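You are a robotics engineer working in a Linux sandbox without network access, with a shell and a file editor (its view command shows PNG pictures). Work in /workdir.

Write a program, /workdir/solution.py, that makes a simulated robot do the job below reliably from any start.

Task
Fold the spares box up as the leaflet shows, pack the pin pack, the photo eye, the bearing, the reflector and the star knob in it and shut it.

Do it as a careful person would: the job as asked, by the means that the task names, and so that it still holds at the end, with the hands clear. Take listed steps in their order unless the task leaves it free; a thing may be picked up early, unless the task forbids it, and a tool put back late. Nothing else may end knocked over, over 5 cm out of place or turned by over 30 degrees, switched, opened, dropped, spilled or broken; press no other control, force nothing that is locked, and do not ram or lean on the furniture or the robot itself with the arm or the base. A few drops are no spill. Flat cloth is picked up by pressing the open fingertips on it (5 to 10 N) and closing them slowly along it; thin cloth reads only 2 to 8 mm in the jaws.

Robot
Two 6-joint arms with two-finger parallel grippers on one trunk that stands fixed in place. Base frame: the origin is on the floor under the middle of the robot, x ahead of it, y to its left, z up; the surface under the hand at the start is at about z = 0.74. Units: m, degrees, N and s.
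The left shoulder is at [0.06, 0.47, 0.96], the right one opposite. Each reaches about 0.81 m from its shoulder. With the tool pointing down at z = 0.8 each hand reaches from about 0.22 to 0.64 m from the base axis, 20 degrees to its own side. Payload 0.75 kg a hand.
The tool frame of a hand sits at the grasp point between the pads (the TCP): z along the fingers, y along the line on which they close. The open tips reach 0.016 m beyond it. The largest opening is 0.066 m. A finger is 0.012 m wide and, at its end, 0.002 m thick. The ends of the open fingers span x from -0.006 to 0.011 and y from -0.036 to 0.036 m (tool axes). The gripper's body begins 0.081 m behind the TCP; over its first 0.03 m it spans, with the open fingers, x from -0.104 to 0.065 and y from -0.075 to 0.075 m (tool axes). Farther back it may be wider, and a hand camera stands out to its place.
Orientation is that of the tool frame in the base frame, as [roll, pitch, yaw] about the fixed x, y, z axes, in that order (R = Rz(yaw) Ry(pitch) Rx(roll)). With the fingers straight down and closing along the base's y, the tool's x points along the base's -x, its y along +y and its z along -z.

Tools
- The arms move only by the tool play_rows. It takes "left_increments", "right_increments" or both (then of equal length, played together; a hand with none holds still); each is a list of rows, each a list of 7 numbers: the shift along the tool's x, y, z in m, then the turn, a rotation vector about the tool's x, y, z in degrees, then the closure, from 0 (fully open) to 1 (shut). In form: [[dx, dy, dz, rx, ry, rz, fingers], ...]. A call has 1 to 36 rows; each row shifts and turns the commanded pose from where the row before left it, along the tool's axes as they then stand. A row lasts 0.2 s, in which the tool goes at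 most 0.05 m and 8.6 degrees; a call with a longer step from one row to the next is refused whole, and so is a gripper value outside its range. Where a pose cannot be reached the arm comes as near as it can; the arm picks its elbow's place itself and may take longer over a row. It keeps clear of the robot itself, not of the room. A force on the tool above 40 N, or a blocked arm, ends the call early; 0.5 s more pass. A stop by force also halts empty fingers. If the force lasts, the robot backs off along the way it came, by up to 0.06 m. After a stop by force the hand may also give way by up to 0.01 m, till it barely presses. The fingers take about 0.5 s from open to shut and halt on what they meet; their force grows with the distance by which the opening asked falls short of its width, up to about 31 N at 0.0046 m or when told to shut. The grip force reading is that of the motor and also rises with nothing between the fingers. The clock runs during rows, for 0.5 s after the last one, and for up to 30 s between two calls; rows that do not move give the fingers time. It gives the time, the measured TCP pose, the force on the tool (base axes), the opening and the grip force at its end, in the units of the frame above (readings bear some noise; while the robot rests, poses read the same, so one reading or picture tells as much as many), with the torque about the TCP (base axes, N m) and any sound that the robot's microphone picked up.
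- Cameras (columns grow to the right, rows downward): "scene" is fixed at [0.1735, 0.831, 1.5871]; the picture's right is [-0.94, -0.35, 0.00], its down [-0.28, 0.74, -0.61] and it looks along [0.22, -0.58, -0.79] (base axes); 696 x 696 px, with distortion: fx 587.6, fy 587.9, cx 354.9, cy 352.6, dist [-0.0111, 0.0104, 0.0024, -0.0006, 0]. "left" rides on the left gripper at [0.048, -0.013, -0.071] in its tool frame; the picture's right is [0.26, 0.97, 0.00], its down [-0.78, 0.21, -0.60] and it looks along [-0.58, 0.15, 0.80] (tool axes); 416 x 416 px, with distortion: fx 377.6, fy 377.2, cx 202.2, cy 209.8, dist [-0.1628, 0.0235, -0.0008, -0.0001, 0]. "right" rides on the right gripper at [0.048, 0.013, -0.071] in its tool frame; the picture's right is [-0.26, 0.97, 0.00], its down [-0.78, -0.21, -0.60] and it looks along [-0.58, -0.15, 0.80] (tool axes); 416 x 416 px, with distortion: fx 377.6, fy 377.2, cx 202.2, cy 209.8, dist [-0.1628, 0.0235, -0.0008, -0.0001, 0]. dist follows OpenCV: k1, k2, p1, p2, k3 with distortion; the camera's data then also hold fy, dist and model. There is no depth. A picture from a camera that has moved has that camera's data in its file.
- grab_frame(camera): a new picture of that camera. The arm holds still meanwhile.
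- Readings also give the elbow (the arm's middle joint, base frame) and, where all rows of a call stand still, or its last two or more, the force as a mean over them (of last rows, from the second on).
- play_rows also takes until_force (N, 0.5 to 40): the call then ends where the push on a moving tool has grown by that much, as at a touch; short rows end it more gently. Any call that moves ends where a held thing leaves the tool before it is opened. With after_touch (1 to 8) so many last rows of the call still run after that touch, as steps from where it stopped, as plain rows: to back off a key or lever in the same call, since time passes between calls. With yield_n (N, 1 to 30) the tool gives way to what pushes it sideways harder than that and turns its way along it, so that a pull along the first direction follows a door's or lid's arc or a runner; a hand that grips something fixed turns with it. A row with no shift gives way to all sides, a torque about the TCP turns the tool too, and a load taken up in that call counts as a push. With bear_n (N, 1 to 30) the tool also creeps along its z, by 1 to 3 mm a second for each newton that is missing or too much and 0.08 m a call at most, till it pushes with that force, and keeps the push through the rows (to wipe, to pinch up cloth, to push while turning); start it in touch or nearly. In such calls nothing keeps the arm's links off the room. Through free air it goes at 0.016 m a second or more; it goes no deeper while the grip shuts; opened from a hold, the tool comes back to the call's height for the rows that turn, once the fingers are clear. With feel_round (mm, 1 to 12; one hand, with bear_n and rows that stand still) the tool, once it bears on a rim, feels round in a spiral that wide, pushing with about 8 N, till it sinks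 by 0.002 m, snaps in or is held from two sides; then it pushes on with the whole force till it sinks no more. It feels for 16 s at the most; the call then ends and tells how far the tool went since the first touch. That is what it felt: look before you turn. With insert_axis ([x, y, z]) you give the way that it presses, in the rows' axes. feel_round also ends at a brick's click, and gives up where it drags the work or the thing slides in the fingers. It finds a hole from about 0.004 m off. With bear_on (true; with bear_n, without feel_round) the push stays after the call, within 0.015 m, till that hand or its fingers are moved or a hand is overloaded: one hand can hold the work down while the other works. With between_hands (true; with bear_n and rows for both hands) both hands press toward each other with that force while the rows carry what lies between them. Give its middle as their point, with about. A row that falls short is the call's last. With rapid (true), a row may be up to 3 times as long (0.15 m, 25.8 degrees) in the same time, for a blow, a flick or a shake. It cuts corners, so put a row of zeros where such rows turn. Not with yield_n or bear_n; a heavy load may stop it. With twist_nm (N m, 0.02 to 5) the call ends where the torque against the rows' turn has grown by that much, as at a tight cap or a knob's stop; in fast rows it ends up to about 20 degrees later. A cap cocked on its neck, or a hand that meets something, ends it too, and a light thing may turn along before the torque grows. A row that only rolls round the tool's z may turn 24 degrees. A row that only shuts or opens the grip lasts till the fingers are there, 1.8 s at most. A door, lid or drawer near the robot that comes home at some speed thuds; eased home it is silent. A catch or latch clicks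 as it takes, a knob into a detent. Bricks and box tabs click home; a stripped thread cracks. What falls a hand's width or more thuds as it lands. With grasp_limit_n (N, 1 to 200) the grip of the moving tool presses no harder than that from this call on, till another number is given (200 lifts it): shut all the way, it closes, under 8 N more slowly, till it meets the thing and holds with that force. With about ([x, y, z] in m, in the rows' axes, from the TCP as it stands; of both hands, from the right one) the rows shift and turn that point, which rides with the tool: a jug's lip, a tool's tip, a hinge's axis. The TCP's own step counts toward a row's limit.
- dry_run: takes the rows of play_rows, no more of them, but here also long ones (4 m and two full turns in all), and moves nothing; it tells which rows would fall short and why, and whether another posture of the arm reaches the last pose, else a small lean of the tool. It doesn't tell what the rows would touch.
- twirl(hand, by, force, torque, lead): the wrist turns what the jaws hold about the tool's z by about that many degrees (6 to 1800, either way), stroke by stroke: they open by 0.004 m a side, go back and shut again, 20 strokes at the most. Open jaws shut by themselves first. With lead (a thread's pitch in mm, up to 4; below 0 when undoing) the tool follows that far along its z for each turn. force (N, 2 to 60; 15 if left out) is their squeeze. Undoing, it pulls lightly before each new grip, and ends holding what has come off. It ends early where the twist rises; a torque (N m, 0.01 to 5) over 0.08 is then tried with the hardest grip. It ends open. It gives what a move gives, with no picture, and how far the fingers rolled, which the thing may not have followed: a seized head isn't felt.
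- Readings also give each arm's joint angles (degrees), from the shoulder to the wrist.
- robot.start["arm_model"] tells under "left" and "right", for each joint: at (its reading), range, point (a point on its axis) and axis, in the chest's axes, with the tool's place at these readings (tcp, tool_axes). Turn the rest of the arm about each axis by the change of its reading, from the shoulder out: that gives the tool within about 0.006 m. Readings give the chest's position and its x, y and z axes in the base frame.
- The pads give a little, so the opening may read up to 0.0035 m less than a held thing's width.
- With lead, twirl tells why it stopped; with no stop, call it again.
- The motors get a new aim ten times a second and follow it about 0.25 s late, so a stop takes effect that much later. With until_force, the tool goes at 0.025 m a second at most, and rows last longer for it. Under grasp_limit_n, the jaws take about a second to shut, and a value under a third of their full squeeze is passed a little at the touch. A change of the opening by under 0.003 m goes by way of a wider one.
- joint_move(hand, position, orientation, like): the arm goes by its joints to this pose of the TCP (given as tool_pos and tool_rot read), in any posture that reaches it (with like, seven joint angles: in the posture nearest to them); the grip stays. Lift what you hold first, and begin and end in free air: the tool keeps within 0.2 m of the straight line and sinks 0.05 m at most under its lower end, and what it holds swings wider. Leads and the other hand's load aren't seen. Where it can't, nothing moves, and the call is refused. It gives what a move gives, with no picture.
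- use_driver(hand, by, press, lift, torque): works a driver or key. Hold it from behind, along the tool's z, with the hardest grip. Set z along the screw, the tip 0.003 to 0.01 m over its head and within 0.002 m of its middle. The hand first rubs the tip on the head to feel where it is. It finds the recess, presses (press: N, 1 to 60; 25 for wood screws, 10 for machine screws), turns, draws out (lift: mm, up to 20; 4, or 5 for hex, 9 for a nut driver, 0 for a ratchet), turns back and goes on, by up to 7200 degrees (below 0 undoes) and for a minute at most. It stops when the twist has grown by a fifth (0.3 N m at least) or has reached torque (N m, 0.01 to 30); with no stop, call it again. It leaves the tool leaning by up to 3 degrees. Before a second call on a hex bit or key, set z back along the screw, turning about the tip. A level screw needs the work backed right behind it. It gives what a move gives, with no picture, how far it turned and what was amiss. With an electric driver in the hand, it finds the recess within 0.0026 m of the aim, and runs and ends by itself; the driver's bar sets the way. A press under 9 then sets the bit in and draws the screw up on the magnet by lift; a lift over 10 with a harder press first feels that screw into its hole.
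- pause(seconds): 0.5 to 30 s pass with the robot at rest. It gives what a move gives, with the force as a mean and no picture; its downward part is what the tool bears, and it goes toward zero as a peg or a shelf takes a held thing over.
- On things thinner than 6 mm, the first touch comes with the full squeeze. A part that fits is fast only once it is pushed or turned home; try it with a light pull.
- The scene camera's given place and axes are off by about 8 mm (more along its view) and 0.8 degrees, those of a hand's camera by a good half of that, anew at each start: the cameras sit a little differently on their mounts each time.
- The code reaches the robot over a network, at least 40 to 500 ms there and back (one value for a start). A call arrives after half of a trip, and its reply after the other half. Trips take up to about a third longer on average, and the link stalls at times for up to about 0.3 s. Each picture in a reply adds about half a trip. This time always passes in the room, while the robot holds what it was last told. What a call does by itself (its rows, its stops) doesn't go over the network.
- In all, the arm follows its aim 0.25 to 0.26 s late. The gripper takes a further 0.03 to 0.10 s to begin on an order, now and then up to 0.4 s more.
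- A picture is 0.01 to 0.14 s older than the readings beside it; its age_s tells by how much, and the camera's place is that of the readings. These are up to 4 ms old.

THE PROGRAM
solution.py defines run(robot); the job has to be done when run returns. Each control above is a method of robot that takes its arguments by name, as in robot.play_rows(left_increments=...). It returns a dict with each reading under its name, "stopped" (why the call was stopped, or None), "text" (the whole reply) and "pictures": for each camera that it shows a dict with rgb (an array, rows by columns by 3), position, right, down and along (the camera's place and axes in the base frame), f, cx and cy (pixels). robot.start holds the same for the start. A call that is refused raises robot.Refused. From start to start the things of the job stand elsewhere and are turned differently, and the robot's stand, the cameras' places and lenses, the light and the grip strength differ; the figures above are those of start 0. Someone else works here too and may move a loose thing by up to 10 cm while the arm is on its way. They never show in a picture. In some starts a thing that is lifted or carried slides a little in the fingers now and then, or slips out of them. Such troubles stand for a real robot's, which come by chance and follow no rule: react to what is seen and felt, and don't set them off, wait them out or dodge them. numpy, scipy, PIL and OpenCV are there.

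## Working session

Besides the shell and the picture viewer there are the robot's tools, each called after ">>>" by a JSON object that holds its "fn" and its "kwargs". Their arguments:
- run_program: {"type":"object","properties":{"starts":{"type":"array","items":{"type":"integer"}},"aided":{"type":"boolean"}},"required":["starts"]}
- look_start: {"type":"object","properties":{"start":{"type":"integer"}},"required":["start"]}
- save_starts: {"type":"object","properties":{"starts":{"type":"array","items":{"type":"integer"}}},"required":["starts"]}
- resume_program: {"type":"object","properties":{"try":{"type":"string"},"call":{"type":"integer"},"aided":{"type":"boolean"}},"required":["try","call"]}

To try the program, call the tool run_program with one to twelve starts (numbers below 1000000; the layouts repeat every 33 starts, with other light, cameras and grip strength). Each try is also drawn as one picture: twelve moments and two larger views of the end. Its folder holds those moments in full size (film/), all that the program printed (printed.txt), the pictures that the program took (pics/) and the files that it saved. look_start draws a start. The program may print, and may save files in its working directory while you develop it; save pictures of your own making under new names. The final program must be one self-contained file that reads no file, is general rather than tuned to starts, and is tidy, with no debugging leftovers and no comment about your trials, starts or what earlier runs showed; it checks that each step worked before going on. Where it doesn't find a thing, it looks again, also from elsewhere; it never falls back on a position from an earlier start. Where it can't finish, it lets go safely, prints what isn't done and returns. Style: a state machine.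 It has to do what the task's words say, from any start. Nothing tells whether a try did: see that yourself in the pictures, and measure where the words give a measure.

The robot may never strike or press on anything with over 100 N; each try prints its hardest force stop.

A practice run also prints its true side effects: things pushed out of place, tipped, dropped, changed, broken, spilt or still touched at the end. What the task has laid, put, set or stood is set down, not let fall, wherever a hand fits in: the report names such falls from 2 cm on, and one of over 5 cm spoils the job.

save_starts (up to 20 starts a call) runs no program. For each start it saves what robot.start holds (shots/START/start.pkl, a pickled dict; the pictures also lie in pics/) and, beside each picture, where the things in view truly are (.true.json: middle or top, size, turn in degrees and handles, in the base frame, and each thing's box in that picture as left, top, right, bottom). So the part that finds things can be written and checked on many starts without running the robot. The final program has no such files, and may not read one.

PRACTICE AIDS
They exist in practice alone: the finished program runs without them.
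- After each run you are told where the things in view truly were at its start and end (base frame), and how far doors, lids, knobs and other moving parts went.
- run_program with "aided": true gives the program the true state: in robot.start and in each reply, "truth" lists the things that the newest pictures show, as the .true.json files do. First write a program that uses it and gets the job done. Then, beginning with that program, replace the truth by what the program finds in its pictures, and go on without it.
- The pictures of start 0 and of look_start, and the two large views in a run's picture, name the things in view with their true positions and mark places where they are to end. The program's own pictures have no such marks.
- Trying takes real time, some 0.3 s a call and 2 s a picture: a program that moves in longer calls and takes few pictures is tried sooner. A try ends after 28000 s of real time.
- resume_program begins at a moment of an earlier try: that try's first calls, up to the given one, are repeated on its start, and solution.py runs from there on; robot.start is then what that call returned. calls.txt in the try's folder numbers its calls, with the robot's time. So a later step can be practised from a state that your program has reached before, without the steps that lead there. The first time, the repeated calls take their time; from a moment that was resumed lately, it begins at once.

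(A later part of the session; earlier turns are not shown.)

```bash
cd /workdir && cat lib/e_arm.py lib/f_fold.py lib/g_find.py lib/h_parts.py
```

```text
# ---------------------------------------------------------------- moving the arms

WIDEST, LEAST_CHANGE = 66.0, 3.3
JOINT_GIVE = vec(0.73, 0.22, 0.25, 1.05, 0.7, 4.0)  # degrees for each newton metre


class Trouble(Exception):
    """A step cannot be done as planned."""


class Stopped(Trouble):
    """The robot ended a move early."""


def trailing(q, way):
    """How far each joint's aim must lead for the joint to rest at q after moving the given way (-1 to 1)."""
    upper, fore = sin(q[1] + BEND), sin(q[1] + q[2])
    high = vec(0.3, -0.3 - 0.3 * upper, 0.05, 0.25, 0.2, 0.3)
    low = vec(-0.28, -0.39 - 1.25 * upper - 0.79 * fore, -0.85, -0.05, -0.05, -0.25)
    return (high + low) / 2 + way * (high - low) / 2


def to(p=None, R=None, gap=None, push=None):
    """A waypoint: place and axes of the fingertips, gap between them, force to exert. None keeps what was before."""
    return p, R, gap, None if push is None else np.zeros(3) + push


def raised(hand, p, R, height):
    """The pose lifted to at least a height, and drawn in as far as the arm's length then asks."""
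    p = vec(p[0], p[1], max(p[2], height))
    for _ in range(10):
        if room(hand, p, R) < 0.5:
            p = p + 5 * unit((SHOULDER[hand] - p) * (1, 1, 0))
    return p, R


class Arm:
    """Turns true fingertip poses into rows, allowing for the joints' offsets, friction and give."""

    def __init__(self, rig, hand):
        self.rig, self.hand = rig, hand
        self.way, self.push, self.load = np.zeros(6), np.zeros(3), None
        self.gap = self.order = min(self.opening, WIDEST)
        self.settle()

    @property
    def joints(self):
        return inverse(self.hand, *read_pose(self.rig.readings, self.hand))

    @property
    def pose(self):
        return forward(self.hand, self.joints + self.rig.belief.offsets(self.hand))

    @property
    def opening(self):
        return self.rig.readings[self.hand + '_opening'] * 1000

    @property
    def squeeze(self):
        return self.rig.readings[self.hand + '_finger_force']

    @property
    def torque(self):
        return np.array(self.rig.readings[self.hand + '_wrist_torque'])

    def solids(self):
        """The corners of blocks that hold the whole arm as it stands."""
        joints, _, p, R = chain(self.hand, self.joints + self.rig.belief.offsets(self.hand))
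        cube = (2 * CORNERS - 1) * 0.8 * LINK_RADIUS
        links = [np.r_[start + cube, end + cube] for start, end in zip(joints[1:3], joints[2:4])]
        return links + list(block_corners(hand_blocks(self.opening), p, R))

    def cloud(self):
        """Points all over the hand and the forearm."""
        joints, _, p, R = chain(self.hand, self.joints + self.rig.belief.offsets(self.hand))
        hand = [np.stack(np.meshgrid(*[np.linspace(a, b, int((b - a) / 25) + 2) for a, b in block.T]), -1).reshape(-1, 3)
                for block in hand_blocks(self.opening)]
        forearm = np.linspace(joints[2], joints[3], 10)[:, None] + LINK_RADIUS * np.r_[np.eye(3), -np.eye(3)]
        return np.r_[p + np.concatenate(hand) @ R.T, forearm.reshape(-1, 3)]

    def settle(self):
        """In free air: takes the arm's aim to be the one that leaves it where it now rests."""
        self.goal = self.joints
        self.aim = forward(self.hand, self.goal + trailing(self.goal, self.way))
        self.p, self.R = self.pose

    def halt(self):
        """After a stop the robot aims where it stands."""
        self.goal, self.aim, self.push = self.joints, read_pose(self.rig.readings, self.hand), np.zeros(3)
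        self.p, self.R = self.pose
        if self.squeeze < 3:
            self.gap = self.order = min(self.opening, WIDEST)

    def solve(self, p, R):
        if room(self.hand, p, R) < 0:
            raise Trouble(f'the {self.hand} hand cannot reach {p.round()}')
        return inverse(self.hand, p, R) - self.rig.belief.offsets(self.hand)

    def steps(self, waypoints, stride, turn):
        p, R, gap, push = self.p, self.R, self.gap, self.push
        steps = []
        for waypoint in waypoints:
            p1, R1, gap1, push1 = (old if new is None else new for old, new in zip((p, R, gap, push), waypoint))
            swing = rotvec(R.T @ R1)
            need = max(np.linalg.norm(p1 - p) / stride, np.linalg.norm(swing) / turn, np.linalg.norm(push1 - push) / 4)
            count = max(1, int(np.ceil(need - 1e-6)))
            steps += [(p + (p1 - p) * t, R @ rot(swing * t), gap + (gap1 - gap) * t, push + (push1 - push) * t)
                      for t in np.arange(1, count + 1) / count]
            p, R, gap, push = p1, R1, gap1, push1
        return steps

    def orders(self, gaps):
        """The gripper's orders for a run of gaps: it answers a small change by opening first, so changes are pooled."""
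        orders = [gaps[-1]]
        for gap in gaps[-2::-1]:
            orders.append(gap if abs(gap - orders[-1]) > LEAST_CHANGE else orders[-1])
        return [self.order if abs(order - self.order) <= LEAST_CHANGE else order for order in orders[::-1]]

    def row(self, step, order):
        q = self.solve(*step[:2])
        load = np.degrees(jacobian(self.hand, q)[0]).T @ step[3] / 1000
        loaded = min(1, np.linalg.norm(step[3]) / 8)
        self.way = np.clip(self.way + (q - self.goal) / 0.08, -1, 1)
        way = (1 - loaded) * self.way + loaded * 0.6 * np.clip(load / 2, -1, 1)
        p, R = forward(self.hand, q + JOINT_GIVE * load + trailing(q, way))
        p0, R0 = self.aim
        shift = (p - TIP_BEYOND_TCP * R[:, 2] - p0 + TIP_BEYOND_TCP * R0[:, 2]) @ R0
        turn = rotvec(R0.T @ R)
        shift, turn = shift * min(1, 49.5 / (np.linalg.norm(shift) + 1e-9)), turn * min(1, 8.5 / (np.linalg.norm(turn) + 1e-9))
        R = R0 @ rot(turn)
        self.goal, self.aim = q, (p0 + R0 @ shift + TIP_BEYOND_TCP * (R - R0)[:, 2], R)
        self.p, self.R, self.gap, self.push = step
        self.order = order
        return [float(v) for v in (*shift / 1000, *turn, np.clip(1 - order / WIDEST, 0, 1))]


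class Rig:
    """The robot: both arms, the cameras and the belief that ties them to the box."""

    def __init__(self, robot):
        self.robot, self.readings, self.clicks = robot, robot.start, 0
        self.belief = Belief(robot.start)
        self.arm = {hand: Arm(self, hand) for hand in HANDS}

    def move(self, stride=25.0, turn=6.0, free=False, grip=None, **moves):
        """Leads the named hands through their waypoints together, with the grip's force limited to grip from then on."""
        options = {} if grip is None else {'grasp_limit_n': grip}
        paths = {hand: self.arm[hand].steps(waypoints, stride, turn) for hand, waypoints in moves.items()}
        length = max(map(len, paths.values()))
        for hand, path in paths.items():
            path += [path[-1]] * (length - len(path))
            for step in path:
                self.arm[hand].solve(*step[:2])
            paths[hand] = list(zip(path, self.arm[hand].orders([step[2] for step in path])))
        for first in range(0, length, 36):
            rows = {hand + '_increments': [self.arm[hand].row(*step) for step in path[first:first + 36]]
                    for hand, path in paths.items()}
            self.readings = self.robot.play_rows(**rows, **options)
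            self.clicks += self.readings['text'].count('click')
            if self.readings['stopped'] or 'out of reach' in self.readings['text']:
                for hand in paths:
                    self.arm[hand].halt()
                raise Stopped(self.readings['stopped'] or 'a pose was out of reach')
        if free:
            for hand in paths:
                self.arm[hand].settle()

    def wait(self, seconds):
        self.readings = self.robot.pause(seconds=seconds)

    def insist(self, hand, tolerance=1.0, most=25.0, tries=3):
        """Pushes harder or softer till a loaded hand stands where it was sent; gives the way still missing."""
        arm = self.arm[hand]
        for _ in range(tries):
            miss = arm.p - arm.pose[0]
            if np.linalg.norm(miss) < tolerance:
                break
            J = jacobian(hand, arm.goal)[0]
            push = arm.push + np.linalg.solve(J * JOINT_GIVE @ np.degrees(J).T / 1000, miss)
            self.move(**{hand: [to(push=push * min(1, most / np.linalg.norm(push))), to()]})
        return arm.p - arm.pose[0]

    def aimed(self, hand, target, distance, azimuth, elevation, spin=0):
        """The fingertips' pose at which the hand camera looks at a target, along a heading and downwards."""
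        along = cos(elevation) * heading(azimuth) - sin(elevation) * Z
        right = heading(azimuth + 90)
        at, axes = self.belief.seat[hand]
        R = rot(spin * along) @ np.c_[right, np.cross(along, right), along] @ axes.T
        return target - distance * along - R @ at, R

    def picture(self, camera):
        view = self.belief.adopt(View(camera, self.robot.grab_frame(camera=camera)['pictures'][camera]))
        if camera == 'scene':
            view.arms = np.zeros_like(view.hidden)
            for solid in self.arm['left'].solids() + self.arm['right'].solids():
                cv2.fillConvexPoly(view.arms, cv2.convexHull(view.project(solid).round().astype(np.int32)), 1)
            view.hidden = np.maximum(view.hidden, view.arms)
        return view


# ---------------------------------------------------------------- folding a flap that lies on the table, with one hand

class Crease:
    """The upright plane across a crease whose parent panel lies on the table: u points outwards, z up.

    The inner finger stands on the parent and the outer finger works the flap. Roll swings the tips outwards.
    """

    def __init__(self, box, hand, name, along, pitch):
        self.hand, self.name, self.along, self.pitch = hand, name, along, pitch
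        self.follow(box)
        facing = bearing(self.origin - SHOULDER[hand])
        self.side = 1 if abs(wrap(self.heading - 90 - facing)) < 90 else -1

    def follow(self, box):
        """Takes place and fold from the box. The inner wall and the narrow wall top before it count as one flap."""
        parent, at, out, _ = PANELS['top' if self.name == 'inner' else self.name]
        self.length = (np.subtract(PANELS[self.name][3], at) @ out).max()
        self.fold = box.fold['top'] + 0.87 * box.fold['inner'] if self.name == 'inner' else box.fold[self.name]
        self.origin = box.on(parent, *(at + self.along * vec(-out[1], out[0]))) * (1, 1, 0)
        self.heading = bearing(box.R @ vec(*out, 0))

    def point(self, u, z):
        return self.origin + u * heading(self.heading) + z * Z

    def axes(self, roll):
        return tool(self.heading - 90 * self.side, roll, self.heading) @ rot(self.pitch * max(0, roll) / 42 * Y)

    def force(self, inwards, down):
        return -inwards * heading(self.heading) - down * Z

    def inner(self, u, z, roll, width, gap=None, push=None):
        """The waypoint that puts the inner finger's tip at (u, z)."""
        tip = self.point(u + width / 2 * cos(roll), z + width / 2 * sin(roll))
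        return to(tip, self.axes(roll), width if gap is None else gap, push)

    def skin(self, fold):
        """(u, z) of the edge of the flap's outer face."""
        return vec(self.length * cos(fold) + CARD / 2 * sin(fold), CARD / 2 + self.length * sin(fold) - CARD / 2 * cos(fold))

    def stance(self, most):
        """How far inside the crease the inner finger can stand with the outer one just clear of the flap."""
        return min(WIDEST - 2.5 - self.skin(max(self.fold, 0))[0], most)

    def contact(self, inside, fold, roll):
        """The gap at which the outer finger meets the flap, and how far above its tip the flap's edge then is."""
        u, z = self.skin(fold) + (inside, -CARD)
        width, depth = u * cos(roll) + z * sin(roll), z * cos(roll) - u * sin(roll)
        if fold - roll > 90:
            width = (inside * sin(fold) + CARD / 2) / sin(fold - roll)
        return width, depth

    def rolling(self, inside, fold, roll, rolls):
        """The folds that the flap passes when its edge sticks to the rolling outer finger."""
        folds = np.arange(0.0, 135, 0.25)
        depth = self.contact(inside, fold, roll)[1]
        return [folds[np.argmin([abs(self.contact(inside, f, r)[1] - depth) for f in folds])] for r in rolls]


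# ---------------------------------------------------------------- finding things on the table

class Raster:
    """A level grid of points: rows run along x and columns along y."""

    def __init__(self, low, high, step, z=0.0):
        self.low, self.step, self.z = np.array(low[:2], float), step, z
        x, y = np.meshgrid(*[np.arange(low[k], high[k] + step / 2, step) for k in (0, 1)], indexing='ij')
        self.points = np.stack([x, y, np.full_like(x, z)], -1)

    def of(self, view, image):
        """An image as it falls on the grid; 0 outside the picture."""
        uv = view.project(self.points)
        values = sample(image, uv)
        values[~view.inside(uv, 1)] = 0
        return values

    def shadow(self, view, solids):
        """The cells that convex solids cover as the camera sees them."""
        mask = np.zeros(self.points.shape[:2], np.uint8)
        for solid in solids:
            cells = (view.at_height(view.project(solid), self.z)[:, :2] - self.low) / self.step
            cv2.fillConvexPoly(mask, cv2.convexHull(np.round(cells[:, ::-1] * 8).astype(np.int32)), 1, cv2.LINE_8, 3)
        return mask.astype(np.float32)


def around(p, radius, step, z=0.0):
    radius = step * np.ceil(radius / step)
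    return Raster(p - radius, p + radius, step, z)


def peak_of(scores, raster):
    """The highest score, and its place to a fraction of a cell."""
    i, j = np.unravel_index(scores.argmax(), scores.shape)
    p = raster.points[i, j].copy()
    if 0 < i < scores.shape[0] - 1 and 0 < j < scores.shape[1] - 1:
        for axis, (a, b, c) in enumerate((scores[i - 1:i + 2, j], scores[i, j - 1:j + 2])):
            p[axis] += raster.step * (a - c) / min(2 * (a - 2 * b + c), -1e-9)
    return float(scores[i, j]), p * (1, 1, 0)


def search_box(view, box, yaws):
    """Where the box, folded as it is, covers most card and least else in a picture: the best boxes first."""
    area = Raster((-150, -600), (1000, 1000), 5)
    tan, seen = area.of(view, view.tan), area.of(view, 1 - view.hidden)
    middle = (np.abs(area.points[..., 0] - 430) < 200) & (np.abs(area.points[..., 1] - 200) < 450) & (seen > 0.5)
    if middle.sum() < 100:
        return []
    limit = np.percentile(tan[middle], [8, 95]).mean()
    card = (np.clip((tan - limit) / 0.03, -1, 1) * seen - 0.05 * (1 - seen)).astype(np.float32)
    found = []
    for yaw in yaws:
        frames = Box(box.p, rot(yaw * Z), box.fold).frames()
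        sheets = [np.c_[outline, np.zeros(len(outline))] @ frames[name][0].T + frames[name][1] for name, outline in SHEETS]
        shape = around(box.p, 340, 5).shadow(view, sheets)
        found.append((*peak_of(cv2.filter2D(card, -1, shape, borderType=cv2.BORDER_CONSTANT), area), yaw))
    peaks = [f for k, f in enumerate(found) if f[0] >= max(found[k - 1][0], found[(k + 1) % len(found)][0])]
    return [Box(p, rot(yaw * Z), box.fold) for _, p, yaw in sorted(peaks, key=lambda f: -f[0])]


class Table:
    """The table's near edge and right end, and the leaflet that stands on it, from a scene picture."""

    def __init__(self, view):
        area = Raster((130, -520), (900, 800), 2)
        colour = np.log(cv2.GaussianBlur(area.of(view, view.soft), (0, 0), 1.2) + 20)
        seen = cv2.erode(area.of(view, 1 + 0 * view.hidden), disc(6)) > 0.5
        x, y = area.points[:, 0, 0], area.points[0, :, 1]
        span = (y > -200) & (y < 550)
        self.near = self.edge(colour[:, span], seen[:, span], x, 320, 295)
        span = (x > self.near + 20) & (x < 650)
        self.right = self.edge(colour[span].swapaxes(0, 1), seen[span].T, y, -170, -210)
        light = colour.min(2)
        middle = np.ix_((x > 330) & (x < 520), (y > -200) & (y < 550))
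        smooth = cv2.connectedComponents((cv2.morphologyEx(light, cv2.MORPH_GRADIENT, disc(2)) < 0.06).astype(np.uint8))[1]
        bare = np.isin(smooth, 1 + np.flatnonzero(np.bincount(smooth[middle].ravel())[1:] > 1000))
        white = (light > np.median(light[middle]) + 0.2) & ~bare & (x[:, None] > 470) & (y > self.right)
        _, labels, stats, _ = cv2.connectedComponentsWithStats(cv2.morphologyEx(white.astype(np.uint8), cv2.MORPH_OPEN, disc(3)))
        sheet = np.isin(labels, 1 + np.flatnonzero(stats[1:, cv2.CC_STAT_AREA] > 1200))
        sheet = cv2.morphologyEx(sheet.astype(np.uint8), cv2.MORPH_CLOSE, disc(30)) > 0
        self.front = np.array([(x[sheet[:, j].argmax()], y[j], 0) for j in range(0, len(y), 8) if sheet[:, j].any()]).reshape(-1, 3)
        self.leaflet = np.concatenate([self.front + vec(0.3 * z, 0, z) for z in range(0, 330, 25)]
                                      + [self.front + vec(back, 0, 20) for back in range(25, 200, 25)])

    @staticmethod
    def edge(colour, seen, along, start, otherwise):
        """Going down the first axis from a start, the first line that runs right across."""
        change = np.ma.masked_array(colour[4:] - colour[:-4], np.repeat(~seen[2:-2, :, None], 3, 2))
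        strength = np.linalg.norm(np.ma.median(change, axis=1).filled(0), axis=1) * (seen[2:-2].mean(1) > 0.2)
        lines = [at for k, at in enumerate(along[2:-2]) if at < start and strength[k] > 0.06
                 and strength[k] >= strength[max(0, k - 3):k + 4].max()]
        if lines:
            return max(lines)
        return min(otherwise, along[seen.mean(1) > 0.3].min() + 20)

    def margin(self, points):
        """How far points lie inside the table's edges."""
        return np.minimum(points[..., 0] - self.near, points[..., 1] - self.right)


# ---------------------------------------------------------------- the spare parts

WHITE, PRINT, BLUE, YELLOW, RED = (215, 215, 210), (165, 165, 162), (45, 80, 160), (205, 170, 25), (185, 30, 30)
ORANGE, STEEL, BLACK, BRASS = (175, 75, 55), (125, 125, 125), (55, 55, 55), (200, 160, 75)


def oblong(first, last, width):
    return np.array([(first, -width / 2, 0), (last, -width / 2, 0), (last, width / 2, 0), (first, width / 2, 0)], float)


def circle(diameter):
    return np.array([diameter / 2 * heading(a) for a in range(0, 360, 15)])


def traits(rgb):
    """Brightness, redness and yellowness, in a measure that the strength of the light only shifts."""
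    red, green, blue = np.moveaxis(np.log(np.asarray(rgb, np.float32) + 20), -1, 0)
    return np.stack([(red + green + blue) / 3, red - green, 0.6 * (green - blue)], -1)


class Part:
    """A part: its outline, its looks (layers of outline, foot, top and colour), how it is gripped and where it goes.

    It is gripped across its own y axis. period is the turn after which it looks the same, 0 for a round part.
    """

    def __init__(self, name, outline, height, period, width, level, berth, tint, layers):
        self.name, self.outline, self.height, self.period = name, outline, height, period
        self.width, self.level, self.berth, self.tint, self.layers = width, level, berth, tint, layers
        self.p, self.yaw, self.packed = None, 0.0, False
        length, breadth = outline[:, :2].max(0)
        self.block = np.array([(-length, -breadth, level - height), (length, breadth, level)])

    def points(self, p=None, yaw=None):
        """Points round the part's top."""
        p, yaw = (self.p, self.yaw) if p is None else (p, yaw)
        ring = np.concatenate([corner + np.arange(0, length, 12)[:, None] * along
                               for corner, along, length, _ in zip(*sides_of(self.outline[:, :2]))])
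        return p + np.c_[ring, np.full(len(ring), self.height)] @ rot(yaw * Z).T

    def sketch(self, view, p, yaw, window, ground):
        """How the part would look on a raster, and the cells that it and a margin round it cover."""
        picture = np.zeros(window.points.shape, np.float32) + ground
        covered = np.zeros(window.points.shape[:2], np.float32)
        for outline, foot, top, colour in self.layers:
            flat = p + outline @ rot(yaw * Z).T
            for solid, shade in ((np.r_[flat + foot * Z, flat + top * Z], 0.62), (flat + top * Z, 1.0)):
                cells = window.shadow(view, [solid])
                picture[cells > 0] = shade * vec(*colour)
                covered = np.maximum(covered, cells)
        return picture, cv2.dilate(covered, disc(int(7 / window.step)))

    def match(self, view, p, reach, step, yaws, allowed=None):
        """The likeness (up to 1), place and heading of the best match within reach of p."""
        level = p[2] + self.layers[-1][2]
        area, window = around(p, reach, step, level), around(p, np.abs(self.outline).max() + 22, step, level)
        rim = len(window.points) // 2 * step
        whole = Raster(area.low - rim, area.points[-1, -1, :2] + rim, step, level)
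        picture = whole.of(view, view.soft)
        seen = picture.any(2)
        if seen.sum() < 100:
            return 0.0, p, self.yaw
        picture[~seen] = ground = np.median(picture[seen], 0)
        picture = traits(picture) - traits(ground)
        energy, open_cells = (picture ** 2).sum(2), 1 if allowed is None else allowed(area.points)
        hue = (traits(self.tint) - traits(ground)) * np.float32((1, 0, 0) if self.tint == BLACK else (0, 1, 1))
        tint = picture @ (hue / (hue @ hue))
        found = []
        for yaw in yaws:
            drawn, mask = self.sketch(view, p, yaw, window, ground)
            sketch = traits(cv2.GaussianBlur(drawn, (0, 0), 0.8))
            sketch = (sketch - sketch[mask > 0].mean(0)) * mask[..., None]
            sums = [cv2.matchTemplate(image, mask, cv2.TM_CCORR) for image in (energy, *cv2.split(picture))]
            spread = np.maximum(sums[0] - sum(s ** 2 for s in sums[1:]) / mask.sum(), 0.35 * (sketch ** 2).sum())
            likeness = cv2.matchTemplate(picture, sketch, cv2.TM_CCORR) / np.sqrt(spread * (sketch ** 2).sum())
            tinted = cv2.erode((np.abs(drawn - self.tint).sum(2) < 60).astype(np.float32), disc(int(1.5 / step)))
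            likeness *= np.clip(cv2.matchTemplate(tint, tinted, cv2.TM_CCORR) / max(tinted.sum(), 1) / 0.4, 0, 1)
            found.append((*peak_of(likeness * open_cells, area), yaw))
        likeness, place, yaw = max(found, key=lambda f: f[0])
        return likeness, place + p[2] * Z, yaw

    def find(self, view, p, reach, allowed=None):
        """A coarse search, then a fine one."""
        _, p, yaw = self.match(view, p, reach, 2.5, np.arange(0, max(self.period, 1), 15), allowed)
        return self.match(view, p, 6, 1.0, yaw + np.arange(-10, 11, 2) if self.period else [0.0])

    def spot(self, view, reach):
        """Looks for the part near where it was; notes its place if it is there."""
        likeness, p, yaw = self.find(view, self.p, reach)
        if likeness > 0.55:
            self.p, self.yaw = p, yaw
        return likeness > 0.55


def spare_parts():
    """The parts, in the order in which they are packed. Berths are in the box's axes, with each part along its y."""
    return [
        Part('pin pack', oblong(-45, 45, 28), 22, 360, 28, 6, (-48, 0), BLUE,
             [(oblong(-45, 45, 28), 0, 22, WHITE), (oblong(-28, 41, 12), 22, 22, PRINT), (oblong(-45, -32, 28), 22, 22, BLUE)]),
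        Part('photo eye', oblong(-35, 35, 30), 20, 180, 30, 6, (-6, -22), YELLOW, [(oblong(-23, 23, 30), 0, 20, YELLOW)]),
        Part('bearing', circle(40), 17, 0, 40, 5, (41, -30), ORANGE,
             [(circle(40), 0, 17, STEEL), (circle(35), 17, 17, ORANGE), (circle(23), 17, 17, STEEL), (circle(17), 17, 17, BLACK)]),
        Part('reflector', oblong(-25, 25, 36), 16, 180, 36, 5, (43, 27), RED,
             [(oblong(-25, 25, 36), 0, 15, WHITE), (oblong(-22, 22, 30), 16, 16, RED)]),
        Part('star knob', circle(40), 24, 0, 18, 14, (-4, 37), BLACK,
             [(circle(37), 0, 11, BLACK), (circle(18), 11, 24, BLACK), (circle(11), 24, 24, BRASS)]),
    ]
```

```bash
cd /workdir && cat lib/i_bench.py lib/j_handle.py
```

```text
# ---------------------------------------------------------------- knowing where things are, and getting about among them

AMPLE = 12.0


class Bench(Rig):
    """The robot at its table: it keeps track of the box and the parts, and moves the hands clear of them."""

    def __init__(self, robot):
        super().__init__(robot)
        view = self.belief.adopt(View('scene', robot.start['pictures']['scene']))
        self.table, self.parts, self.box_found = Table(view), spare_parts(), False
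        self.home = {hand: self.rest_pose(hand, view.p) for hand in HANDS}
        self.unsure = {}
        self.belief.expect_box(vec(400, 250, 0), 0)

    @property
    def box(self):
        return self.belief.box

    # ---- getting about

    @staticmethod
    def rest_pose(hand, eye):
        """A pose beside the shoulder in which the arm hides least of the table from the scene camera."""
        spots = Raster((230, -350), (650, 650), 50).points.reshape(-1, 3)
        sight = spots[:, None] + (eye - spots)[:, None] * np.arange(100, 620, 25)[:, None] / eye[2]

        def cost(pose):
            joints, _, p, _ = chain(hand, inverse(hand, *pose))
            near = [distance_to_line(sight, a, b) < radius for a, b, radius in
                    ((joints[1], joints[2], 50), (joints[2], joints[3], 45), (joints[3], p, 95))]
            return np.any(near, 0).any(1).sum() + np.linalg.norm(p - vec(400, 100, 0)) / 100
        ways = [-MIRROR[hand] * a for a in range(-90, 136, 15)]
        return min(((SHOULDER[hand] + 260 * heading(a) + 5 * Z, tool(a)) for a in ways), key=cost)

    def obstacles(self, hand=None, box=True, without=None):
        """Points on all that a hand must keep clear of; with a hand named, on the other arm too."""
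        clouds = [self.table.leaflet] + ([self.arm[OTHER[hand]].cloud()] if hand else [vec(2000, 0, 0)[None]])
        clouds += [part.points() for part in self.parts if part.p is not None and part is not without]
        if box and self.box_found:
            cloud = box_cloud(self.box)
            clouds.append(cloud[cloud[:, 2] > 8])
        return np.concatenate(clouds)

    def ease(self, hand, poses, cloud, gap=WIDEST, load=None):
        """The least margin, in degrees of joint travel or millimetres of clearance, of some poses; at most AMPLE."""
        least = min([AMPLE] + [room(hand, *pose[:2]) for pose in poses])
        if least < 0:
            return least - AMPLE
        blocks = hand_blocks(gap) if load is None else np.r_[hand_blocks(gap), [load.block]]
        return min([least] + [clearance(hand, *pose[:2], blocks, cloud) for pose in poses])

    def travel(self, hand, p, R, gap=None, height=80.0):
        """Through free air: up, across by the joints and down again, as low as the things in the way allow."""
        arm, cloud, routes = self.arm[hand], self.obstacles(hand), []
        for rise, draw in product((0, 30, 70, 130), (0, 120)):
            ends = [raised(hand, at, axes, height + rise) for at, axes in ((arm.p, arm.R), (p, R))]
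            if min(room(hand, *end) for end in ends) < 0:
                continue
            first, last = (inverse(hand, *end) for end in ends)
            route = []
            for t in np.linspace(0, 1, int(np.abs(last - first).max() / 7) + 2):
                at, axes = forward(hand, first + (last - first) * t)
                at = at + draw * sin(180 * t) * unit((SHOULDER[hand] - at) * (1, 1, 0))
                route.append(raised(hand, at, axes, min(ends[0][0][2], ends[1][0][2])))
            spare = [clearance(hand, *pose, hand_blocks(max(arm.gap, gap or 0)) if arm.load is None else
                               np.r_[hand_blocks(arm.opening), [arm.load.block]], cloud)
                     if room(hand, *pose) > 0 else -100 for pose in route]
            routes.append((min(spare), route))
            if min(spare) > 8:
                break
        if not routes:
            raise Trouble(f'the {hand} hand has no way to {p.round()}')
        route = max(routes, key=lambda r: r[0])[1]
        self.move(**{hand: [to(*route[0]), to(gap=gap, push=0)] + [to(*pose) for pose in route[1:]] + [to(p, R)]},
                  stride=40, turn=8, free=True)

    def rest(self, *hands):
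        for hand in hands:
            if np.linalg.norm(self.arm[hand].p - self.home[hand][0]) > 30:
                self.travel(hand, *self.home[hand], WIDEST, 120)

    def withdraw(self, hand):
        """Stops pushing, loosens the grip and draws the fingers back and up."""
        arm = self.arm[hand]
        if arm.p[2] > 190:
            return
        gap = min(WIDEST, arm.opening + 12) if arm.opening > 1 else 0
        self.move(**{hand: [to(push=0), to(gap=gap), to(), to()]})
        p = arm.p - 35 * arm.R[:, 2]
        self.move(**{hand: [to(p), to(*raised(hand, p, arm.R, p[2] + 45))]}, stride=15, free=True)

    # ---- looking

    def doubt(self, name, *angles):
        """Notes that a crease is being worked: the next look tries these angles for it, the likeliest first."""
        self.unsure[name] = angles
        self.belief.expect_fold(name, angles[0], 7)

    def best_fit(self, prior, views, widest=40):
        best = prior.copy().fit(views, widest)
        for name, angles in self.unsure.items():
            for angle in angles[1:]:
                if best.agreement(name) > 0.7:
                    break
                trial = prior.copy()
                for other in self.unsure:
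                    trial.expect_fold(other, angle if other == name else best.box.fold[other], 7)
                best = max(best, trial.fit(views, widest), key=lambda belief: belief.merit)
        return best

    def believe(self, belief, views):
        self.belief, self.unsure = belief, {}
        for view in views:
            belief.place(view)

    def look(self, *cameras, shift=2.5, enough=0.5):
        """Fits the box to new pictures, and gives the first of them."""
        views = [self.picture(camera) for camera in cameras]
        self.belief.expect_box(shift=shift, turn=shift / 2.5)
        self.belief.loosen_folds(1.0)
        best = self.best_fit(self.belief, views)
        if best.agreement() < enough and 'scene' not in cameras:
            views.append(self.picture('scene'))
            best = self.best_fit(self.belief, views)
        if best.agreement() < enough:
            raise Trouble('the box is not as it was')
        self.believe(best, views)
        return views[0]

    def find_box(self, view):
        """Searches a whole scene picture for the box."""
        trials = []
        for box in search_box(view, self.box, range(-180, 180, 4))[:3]:
            trial = self.belief.copy()
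            trial.expect_box(box.p, box.yaw, 60, 5)
            trial.loosen_folds(2.0)
            trials.append(self.best_fit(trial, [view], 14))
            if trials[-1].agreement() > 0.65:
                break
        best = max(trials, key=lambda belief: belief.merit, default=None)
        if best is None or best.agreement() < 0.45:
            raise Trouble('the box is not to be seen')
        self.believe(best, [view])
        self.box_found = True

    def sight_box(self, hand):
        """Fits the box to a hand's picture, however far off that hand's readings may be; tells whether that worked."""
        view, trial = self.picture(hand), self.belief
        trial.fit_fingertips(view, self.arm[hand].opening)
        trial = trial.copy()
        for box in search_box(view, trial.box, trial.box.yaw + np.arange(-9, 10, 3))[:1]:
            trial.take_in(view, box)
        if trial.fit([view], 20).agreement() < 0.65 or trial.matched.sum() < 60:
            return False
        self.believe(trial, [view])
        self.arm[hand].settle()
        return True

    def viewpoints(self, hand, target, distances):
        """Free poses from which the hand camera sees a spot: distance, pose and wrist angles."""
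        cloud, azimuth, found = self.obstacles(hand), bearing(target - SHOULDER[hand]), []
        for distance, swing, elevation, spin in product(distances, (0, -30, 30, -60, 60), (60, 45, 33), (0, -40, 40, -80, 80)):
            p, R = self.aimed(hand, target, distance, azimuth + swing, elevation, spin)
            if 240 < p[0] < 540 and p[2] > 85 and -R[2, 2] > cos(40) and self.ease(hand, [(p, R)], cloud) > 10:
                wrist = inverse(hand, p, R)[3:]
                if abs(wrist[2]) < 100:
                    found.append((distance, (p, R), wrist))
        return found

    def find_parts(self, view):
        """Looks for the parts that are not packed all over the table in a picture; gives those not seen."""
        missing = []

        def allowed(points):
            leaflet = np.interp(points[..., 1], *self.table.front.T[1::-1], left=1e3, right=1e3) if len(self.table.front) else 1e3
            return (self.table.margin(points) > 0) & (points[..., 0] < np.minimum(leaflet, 760)) & (sample(view.arms, view.project(points)) < 0.5)
        for part in self.parts:
            if part.packed or (part.p is not None and part.spot(view, 20)):
                continue
            likeness, p, _ = part.find(view, vec(450, 80, 0), 560, allowed)
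            if likeness > 0.4:
                before, part.p = part.p, p
                if part.spot(view, 10):
                    continue
                part.p = before
            missing.append(part)
        return missing

    def hunt_parts(self):
        """Looks over the table with both hand cameras till every part has been seen."""
        for hand, x, y in (('right', 420, -200), ('right', 420, 0), ('left', 480, 200), ('right', 580, -150), ('left', 420, 450)):
            if all(part.p is not None for part in self.parts):
                return
            self.rest(OTHER[hand])
            options = self.viewpoints(hand, vec(x, y, 0), (330, 400))
            if options:
                self.travel(hand, *max(options, key=lambda o: o[1][0][2])[1], WIDEST)
                self.find_parts(self.picture(hand))
        if any(part.p is None for part in self.parts):
            raise Trouble('a part is not to be found')


# ---------------------------------------------------------------- moving parts and the box about

def peering(p, R):
    """The pose from which the hand camera has a gripping place in full view."""
    return p - 62 * R[:, 2] + 33 * R[:, 0], R


class Handler(Bench):
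    """Takes and sets down the parts, and carries the box."""

    # ---- parts

    def grips(self, part, pitches):
        """The ways to grip a part where it lies, the best first: margin, hand, heading and pitch."""
        cloud, p, found = self.obstacles(without=part), part.p + part.level * Z, []
        for hand in HANDS:
            outwards = bearing(p - SHOULDER[hand])
            yaws = part.yaw + vec(0, 180) if part.period else outwards + vec(0, -30, 30, -60, 60, -90, 90)
            for yaw, pitch in product(yaws, pitches):
                R = tool(yaw, pitch, yaw)
                margin = self.ease(hand, [(p, R), (p + 40 * Z, R), peering(p, R)], cloud, part.width + 24)
                if margin > 1:
                    found.append((margin - abs(pitch - 12) / 8 - abs(wrap(yaw - outwards)) / 60, hand, yaw, pitch))
        return sorted(found, reverse=True)

    def take(self, hand, part, yaw, pitch):
        arm, expected, turned = self.arm[hand], part.p, part.yaw
        self.rest(OTHER[hand])
        self.travel(hand, *peering(part.p + part.level * Z, tool(yaw, pitch, yaw)), WIDEST)
        if not part.spot(self.picture(hand), 45):
            part.p, part.packed = None, False
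            raise Trouble(f'the {part.name} is not where it was')
        turned = wrap(part.yaw - turned, 180) if part.period else 0
        if np.linalg.norm(part.p - expected) > 25 or abs(turned) > 20:
            return False
        p, R = part.p + part.level * Z, tool(yaw + turned, pitch, yaw + turned)
        self.move(**{hand: [to(p + 34 * Z, R, min(WIDEST, part.width + (10 if part.packed else 24)))]}, stride=20, free=True)
        self.move(**{hand: [to(p + 6 * Z), to(p), to()]}, stride=9)
        if arm.pose[0][2] > p[2] + 6:
            raise Trouble(f'the fingers came down on the {part.name}')
        self.move(**{hand: [to(gap=0), to(), to(), to()]}, grip=20)
        if not -5 < arm.opening - part.width < 5:
            raise Trouble(f'the {part.name} is not rightly in the fingers')
        arm.load, part.packed = part, False
        self.origin, part.p = (part.p, R), None
        self.move(**{hand: [to(p + 22 * Z)]}, stride=8, free=True)
        return True

    def set_down(self, hand, p, R):
        """From just above a place: lowers the held part onto it, lets go and lifts the hand."""
        arm = self.arm[hand]
        part = arm.load
        if arm.opening < part.width - 6:
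            arm.load = None
            raise Trouble(f'the {part.name} has slipped')
        self.move(**{hand: [to(p + (part.level + 9) * Z, R)]}, stride=10, free=True)
        self.move(**{hand: [to(p + (part.level - 1.5) * Z), to()]}, stride=3)
        arm.load, part.p, part.yaw = None, p, bearing(-R[:, 0])
        arm.gap = arm.opening
        self.move(**{hand: [to(gap=arm.opening + 9), to(), to(), to(p + (part.level + 30) * Z)]}, stride=10)
        self.move(**{hand: [to(*raised(hand, p, R, 75))]}, free=True)

    def free_spots(self, part, hand, keep_out):
        """Places on the table for a part, lying along the line from the shoulder, the handiest first."""
        spots = Raster((self.table.near + 30, self.table.right + 30), (700, 420), 14).points.reshape(-1, 3)
        reach = np.linalg.norm((spots - SHOULDER[hand])[:, :2], axis=1)
        cost = np.maximum(reach - 480, 0) + 0.3 * np.linalg.norm(spots - part.p, axis=1)
        usable = (reach < 650) & (outside(keep_out, spots) > 40)
        others = self.obstacles(without=part)
        others = others[others[:, 2] < 60, :2]
        for spacing in (34, 24):
            for spot in spots[usable][cost[usable].argsort()]:
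                yaw = bearing(spot - SHOULDER[hand])
                points = part.points(spot, yaw)
                if (self.table.margin(points).min() > 18 and outside(keep_out, points).min() > spacing - 6
                        and np.linalg.norm(others[:, None] - points[:, :2], axis=2).min() > spacing):
                    yield spot, yaw

    def shift(self, part, keep_out):
        """Moves a part to a free place outside an outline."""
        cloud, grips = self.obstacles(without=part), self.grips(part, (15, 5, 25, 33, 40, -15, -30))
        best = {(hand, pitch): yaw for _, hand, yaw, pitch in reversed(grips)}
        for _, hand, yaw, pitch in grips:
            if best[hand, pitch] != yaw:
                continue
            for spot, outwards in self.free_spots(part, hand, keep_out):
                p, lying = spot + part.level * Z, outwards + 180 * (pitch < 0)
                R = tool(lying, pitch, lying)
                if self.ease(hand, [(p, R), (p + 40 * Z, R), (p, tool(outwards, 20, outwards))], cloud, part.width + 24) > 6:
                    if self.take(hand, part, yaw, pitch):
                        self.travel(hand, p + 25 * Z, R, height=part.level + 36)
                        self.set_down(hand, spot, R)
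                    return
        raise Trouble(f'there is no way to move the {part.name}')

    def packing_plan(self, part):
        """The best grip with which a part can be taken and put into its berth: hand, heading, pitch, heading in the box."""
        cloud, box, plans = self.obstacles(without=part), self.box, []
        p = box.at(*part.berth, CARD + part.level)
        for (margin, hand, yaw, pitch), lying in product(self.grips(part, (15, 5, 21, -10)), (90, -90)):
            R = box.R @ tool(lying, pitch, lying)
            there = min(self.ease(hand, [(p, R)], cloud[cloud[:, 2] > 46], part.width + 5),
                        self.ease(hand, [(p + 65 * Z, R)], cloud, part.width, part))
            if there > 0:
                plans.append((margin + there - abs(wrap(lying - bearing(p - SHOULDER[hand]))) / 30, hand, yaw, pitch, lying))
        return max(plans)[1:] if plans else None

    def stow(self, part, hand, yaw, pitch, lying):
        """Puts a part into its berth, and looks whether it lies there."""
        def berth():
            return self.box.at(*part.berth, CARD), self.box.R @ tool(lying, pitch, lying)
        if not self.take(hand, part, yaw, pitch):
            return
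        p, R = berth()
        self.travel(hand, p + (part.level + 60) * Z, R, height=part.level + 63)
        self.look(hand, 'scene', shift=4)
        self.move(**{hand: [to(berth()[0] + (part.level + 48) * Z, berth()[1])]}, free=True)
        self.set_down(hand, *berth())
        part.packed = True
        self.travel(hand, *peering(part.p + 45 * Z, R), WIDEST)
        view = self.look(hand, shift=4)
        if not part.spot(view, 35):
            part.p, part.packed = None, False
            raise Trouble(f'the {part.name} is not in the box')

    # ---- the box

    def courses(self, goal, cloud):
        """Runs of boxes from where the box stands to a goal that keep it clear of things, the plainest first."""
        box = self.box
        outline, low = hull_of(box.local(box_cloud(box))), cloud[cloud[:, 2] < 60]
        start, end = (np.r_[b.at(0, 60)[:2], b.yaw] for b in (box, goal))
        wanted, found = min(15, outside(outline, box.local(low)).min() - 2), []
        turns = [turn for turn in wrap(goal.yaw - box.yaw) + vec(0, -360, 360) if abs(turn) < 220]
        for via, turn in product([None, *product((370, 330, 410), (200, 280, 360, 440))], turns):
            end[2] = start[2] + turn
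            keys = [start, end] if via is None else [start, np.r_[via, start[2]], np.r_[via, end[2]], end]
            stands = np.concatenate([np.linspace(a, b, int(max(np.linalg.norm((b - a)[:2]) / 30, abs(b - a)[2] / 8)) + 2)[1:]
                                     for a, b in zip(keys, keys[1:])])
            boxes = [Box(vec(x, y, 0) - rot(yaw * Z) @ vec(0, 60, 0), rot(yaw * Z), box.fold) for x, y, yaw in stands]
            found.append((min(0, min(outside(outline, b.local(low)).min() for b in boxes) - wanted), boxes))
        return sorted(found, key=lambda f: -f[0])

    def carry(self, goal):
        """Pinches a side that stands up and carries the box by it."""
        cloud, plans = self.obstacles(box=False), []
        holds = [(sign, mark, hand, yaw, pitch) for hand in HANDS for pitch in (0, -15, 15, -30) for yaw in (-90, 90)
                 for sign, mark in ((-1, '-'), (1, '+')) if self.box.fold['side' + mark] > 60]

        def pinch(box, sign, mark, hand, yaw, pitch):
            fold = box.fold['side' + mark]
            return (box.at(sign * (86.5 + 22 * cos(fold)), 45, CARD / 2 + 22 * sin(fold)),
                    box.R @ tool(yaw, sign * (fold - 90), 0) @ rot(pitch * Y))
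        for (lack, boxes), hold in product(self.courses(goal, cloud), holds):
            plans.append((lack + self.ease(hold[2], [pinch(b, *hold) for b in [self.box] + boxes], cloud, 30), boxes, hold))
            if plans[-1][0] > 7:
                break
        margin, boxes, hold = max(plans, key=lambda plan: plan[0])
        if margin < -10:
            raise Trouble('there is no way to carry the box')
        hand = hold[2]
        self.rest(OTHER[hand])
        p, R = pinch(self.box, *hold)
        self.travel(hand, p - 48 * R[:, 2], R, 30)
        self.look(hand, shift=4)
        self.move(**{hand: [to(*pinch(self.box, *hold))]}, stride=10, free=True)
        self.move(**{hand: [to(gap=0), to(), to()]}, grip=200)
        if not 0.7 < self.arm[hand].opening < 6:
            raise Trouble('the side of the box is not in the fingers')
        path = [pinch(b, *hold) for b in [self.box] + boxes]
        self.move(**{hand: [to(p + 4 * Z, R) for p, R in path] + [to(*path[-1])]}, stride=16, turn=4.5)
        self.belief.expect_box(goal.p, goal.yaw)
        p, R = path[-1]
        self.move(**{hand: [to(gap=30), to(), to(), to(p - 55 * R[:, 2])]}, stride=15, free=True)
        self.look(hand, 'scene', shift=8)

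    def drag(self, p):
        """Slides the flat blank under a fingertip."""
        cloud, plans = self.obstacles(box=False), []
        start = self.box.at(0, 55, CARD)
        end = start + p - self.box.p
        for hand, lean in product(HANDS, (0, 15, 30)):
            outwards = bearing(start - SHOULDER[hand])
            R = tool(outwards, lean, outwards)
            plans.append((self.ease(hand, [(start, R), (start + 50 * Z, R), (end, R)], cloud, 0) - lean / 10, hand, lean, R))
        _, hand, _, R = max(plans, key=lambda plan: plan[0])
        self.rest(OTHER[hand])
        self.travel(hand, start + 50 * Z, R, 0)
        self.move(**{hand: [to(start), to(push=-8 * Z), to(end), to(), to(push=0)]}, stride=8)
        self.belief.expect_box(self.box.p + (self.arm[hand].pose[0] - start))
        self.move(**{hand: [to(end + 70 * Z)]}, free=True)
        self.look(hand, 'scene', shift=12)

    def hold(self, hand, y, lean, force):
        """Presses the base down with the shut fingers of one hand, which leans away to its own side."""
        if self.arm[hand].push.any():
            return
        R = tool(0, lean, 90 * MIRROR[hand])
        self.rest(OTHER[hand])
        self.travel(hand, self.box.at(0, y, 62), self.box.R @ R, 0)
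        self.look(hand, 'scene', shift=4)
        self.move(**{hand: [to(self.box.at(0, y, CARD + 5), self.box.R @ R)]}, stride=12, free=True)
        self.move(**{hand: [to(self.box.at(0, y, CARD)), to(push=-force * Z)]}, stride=4)

    def let_go(self, hand):
        arm = self.arm[hand]
        if arm.push.any():
            self.move(**{hand: [to(push=0), to(arm.p + 75 * Z)]}, stride=15, free=True)
```

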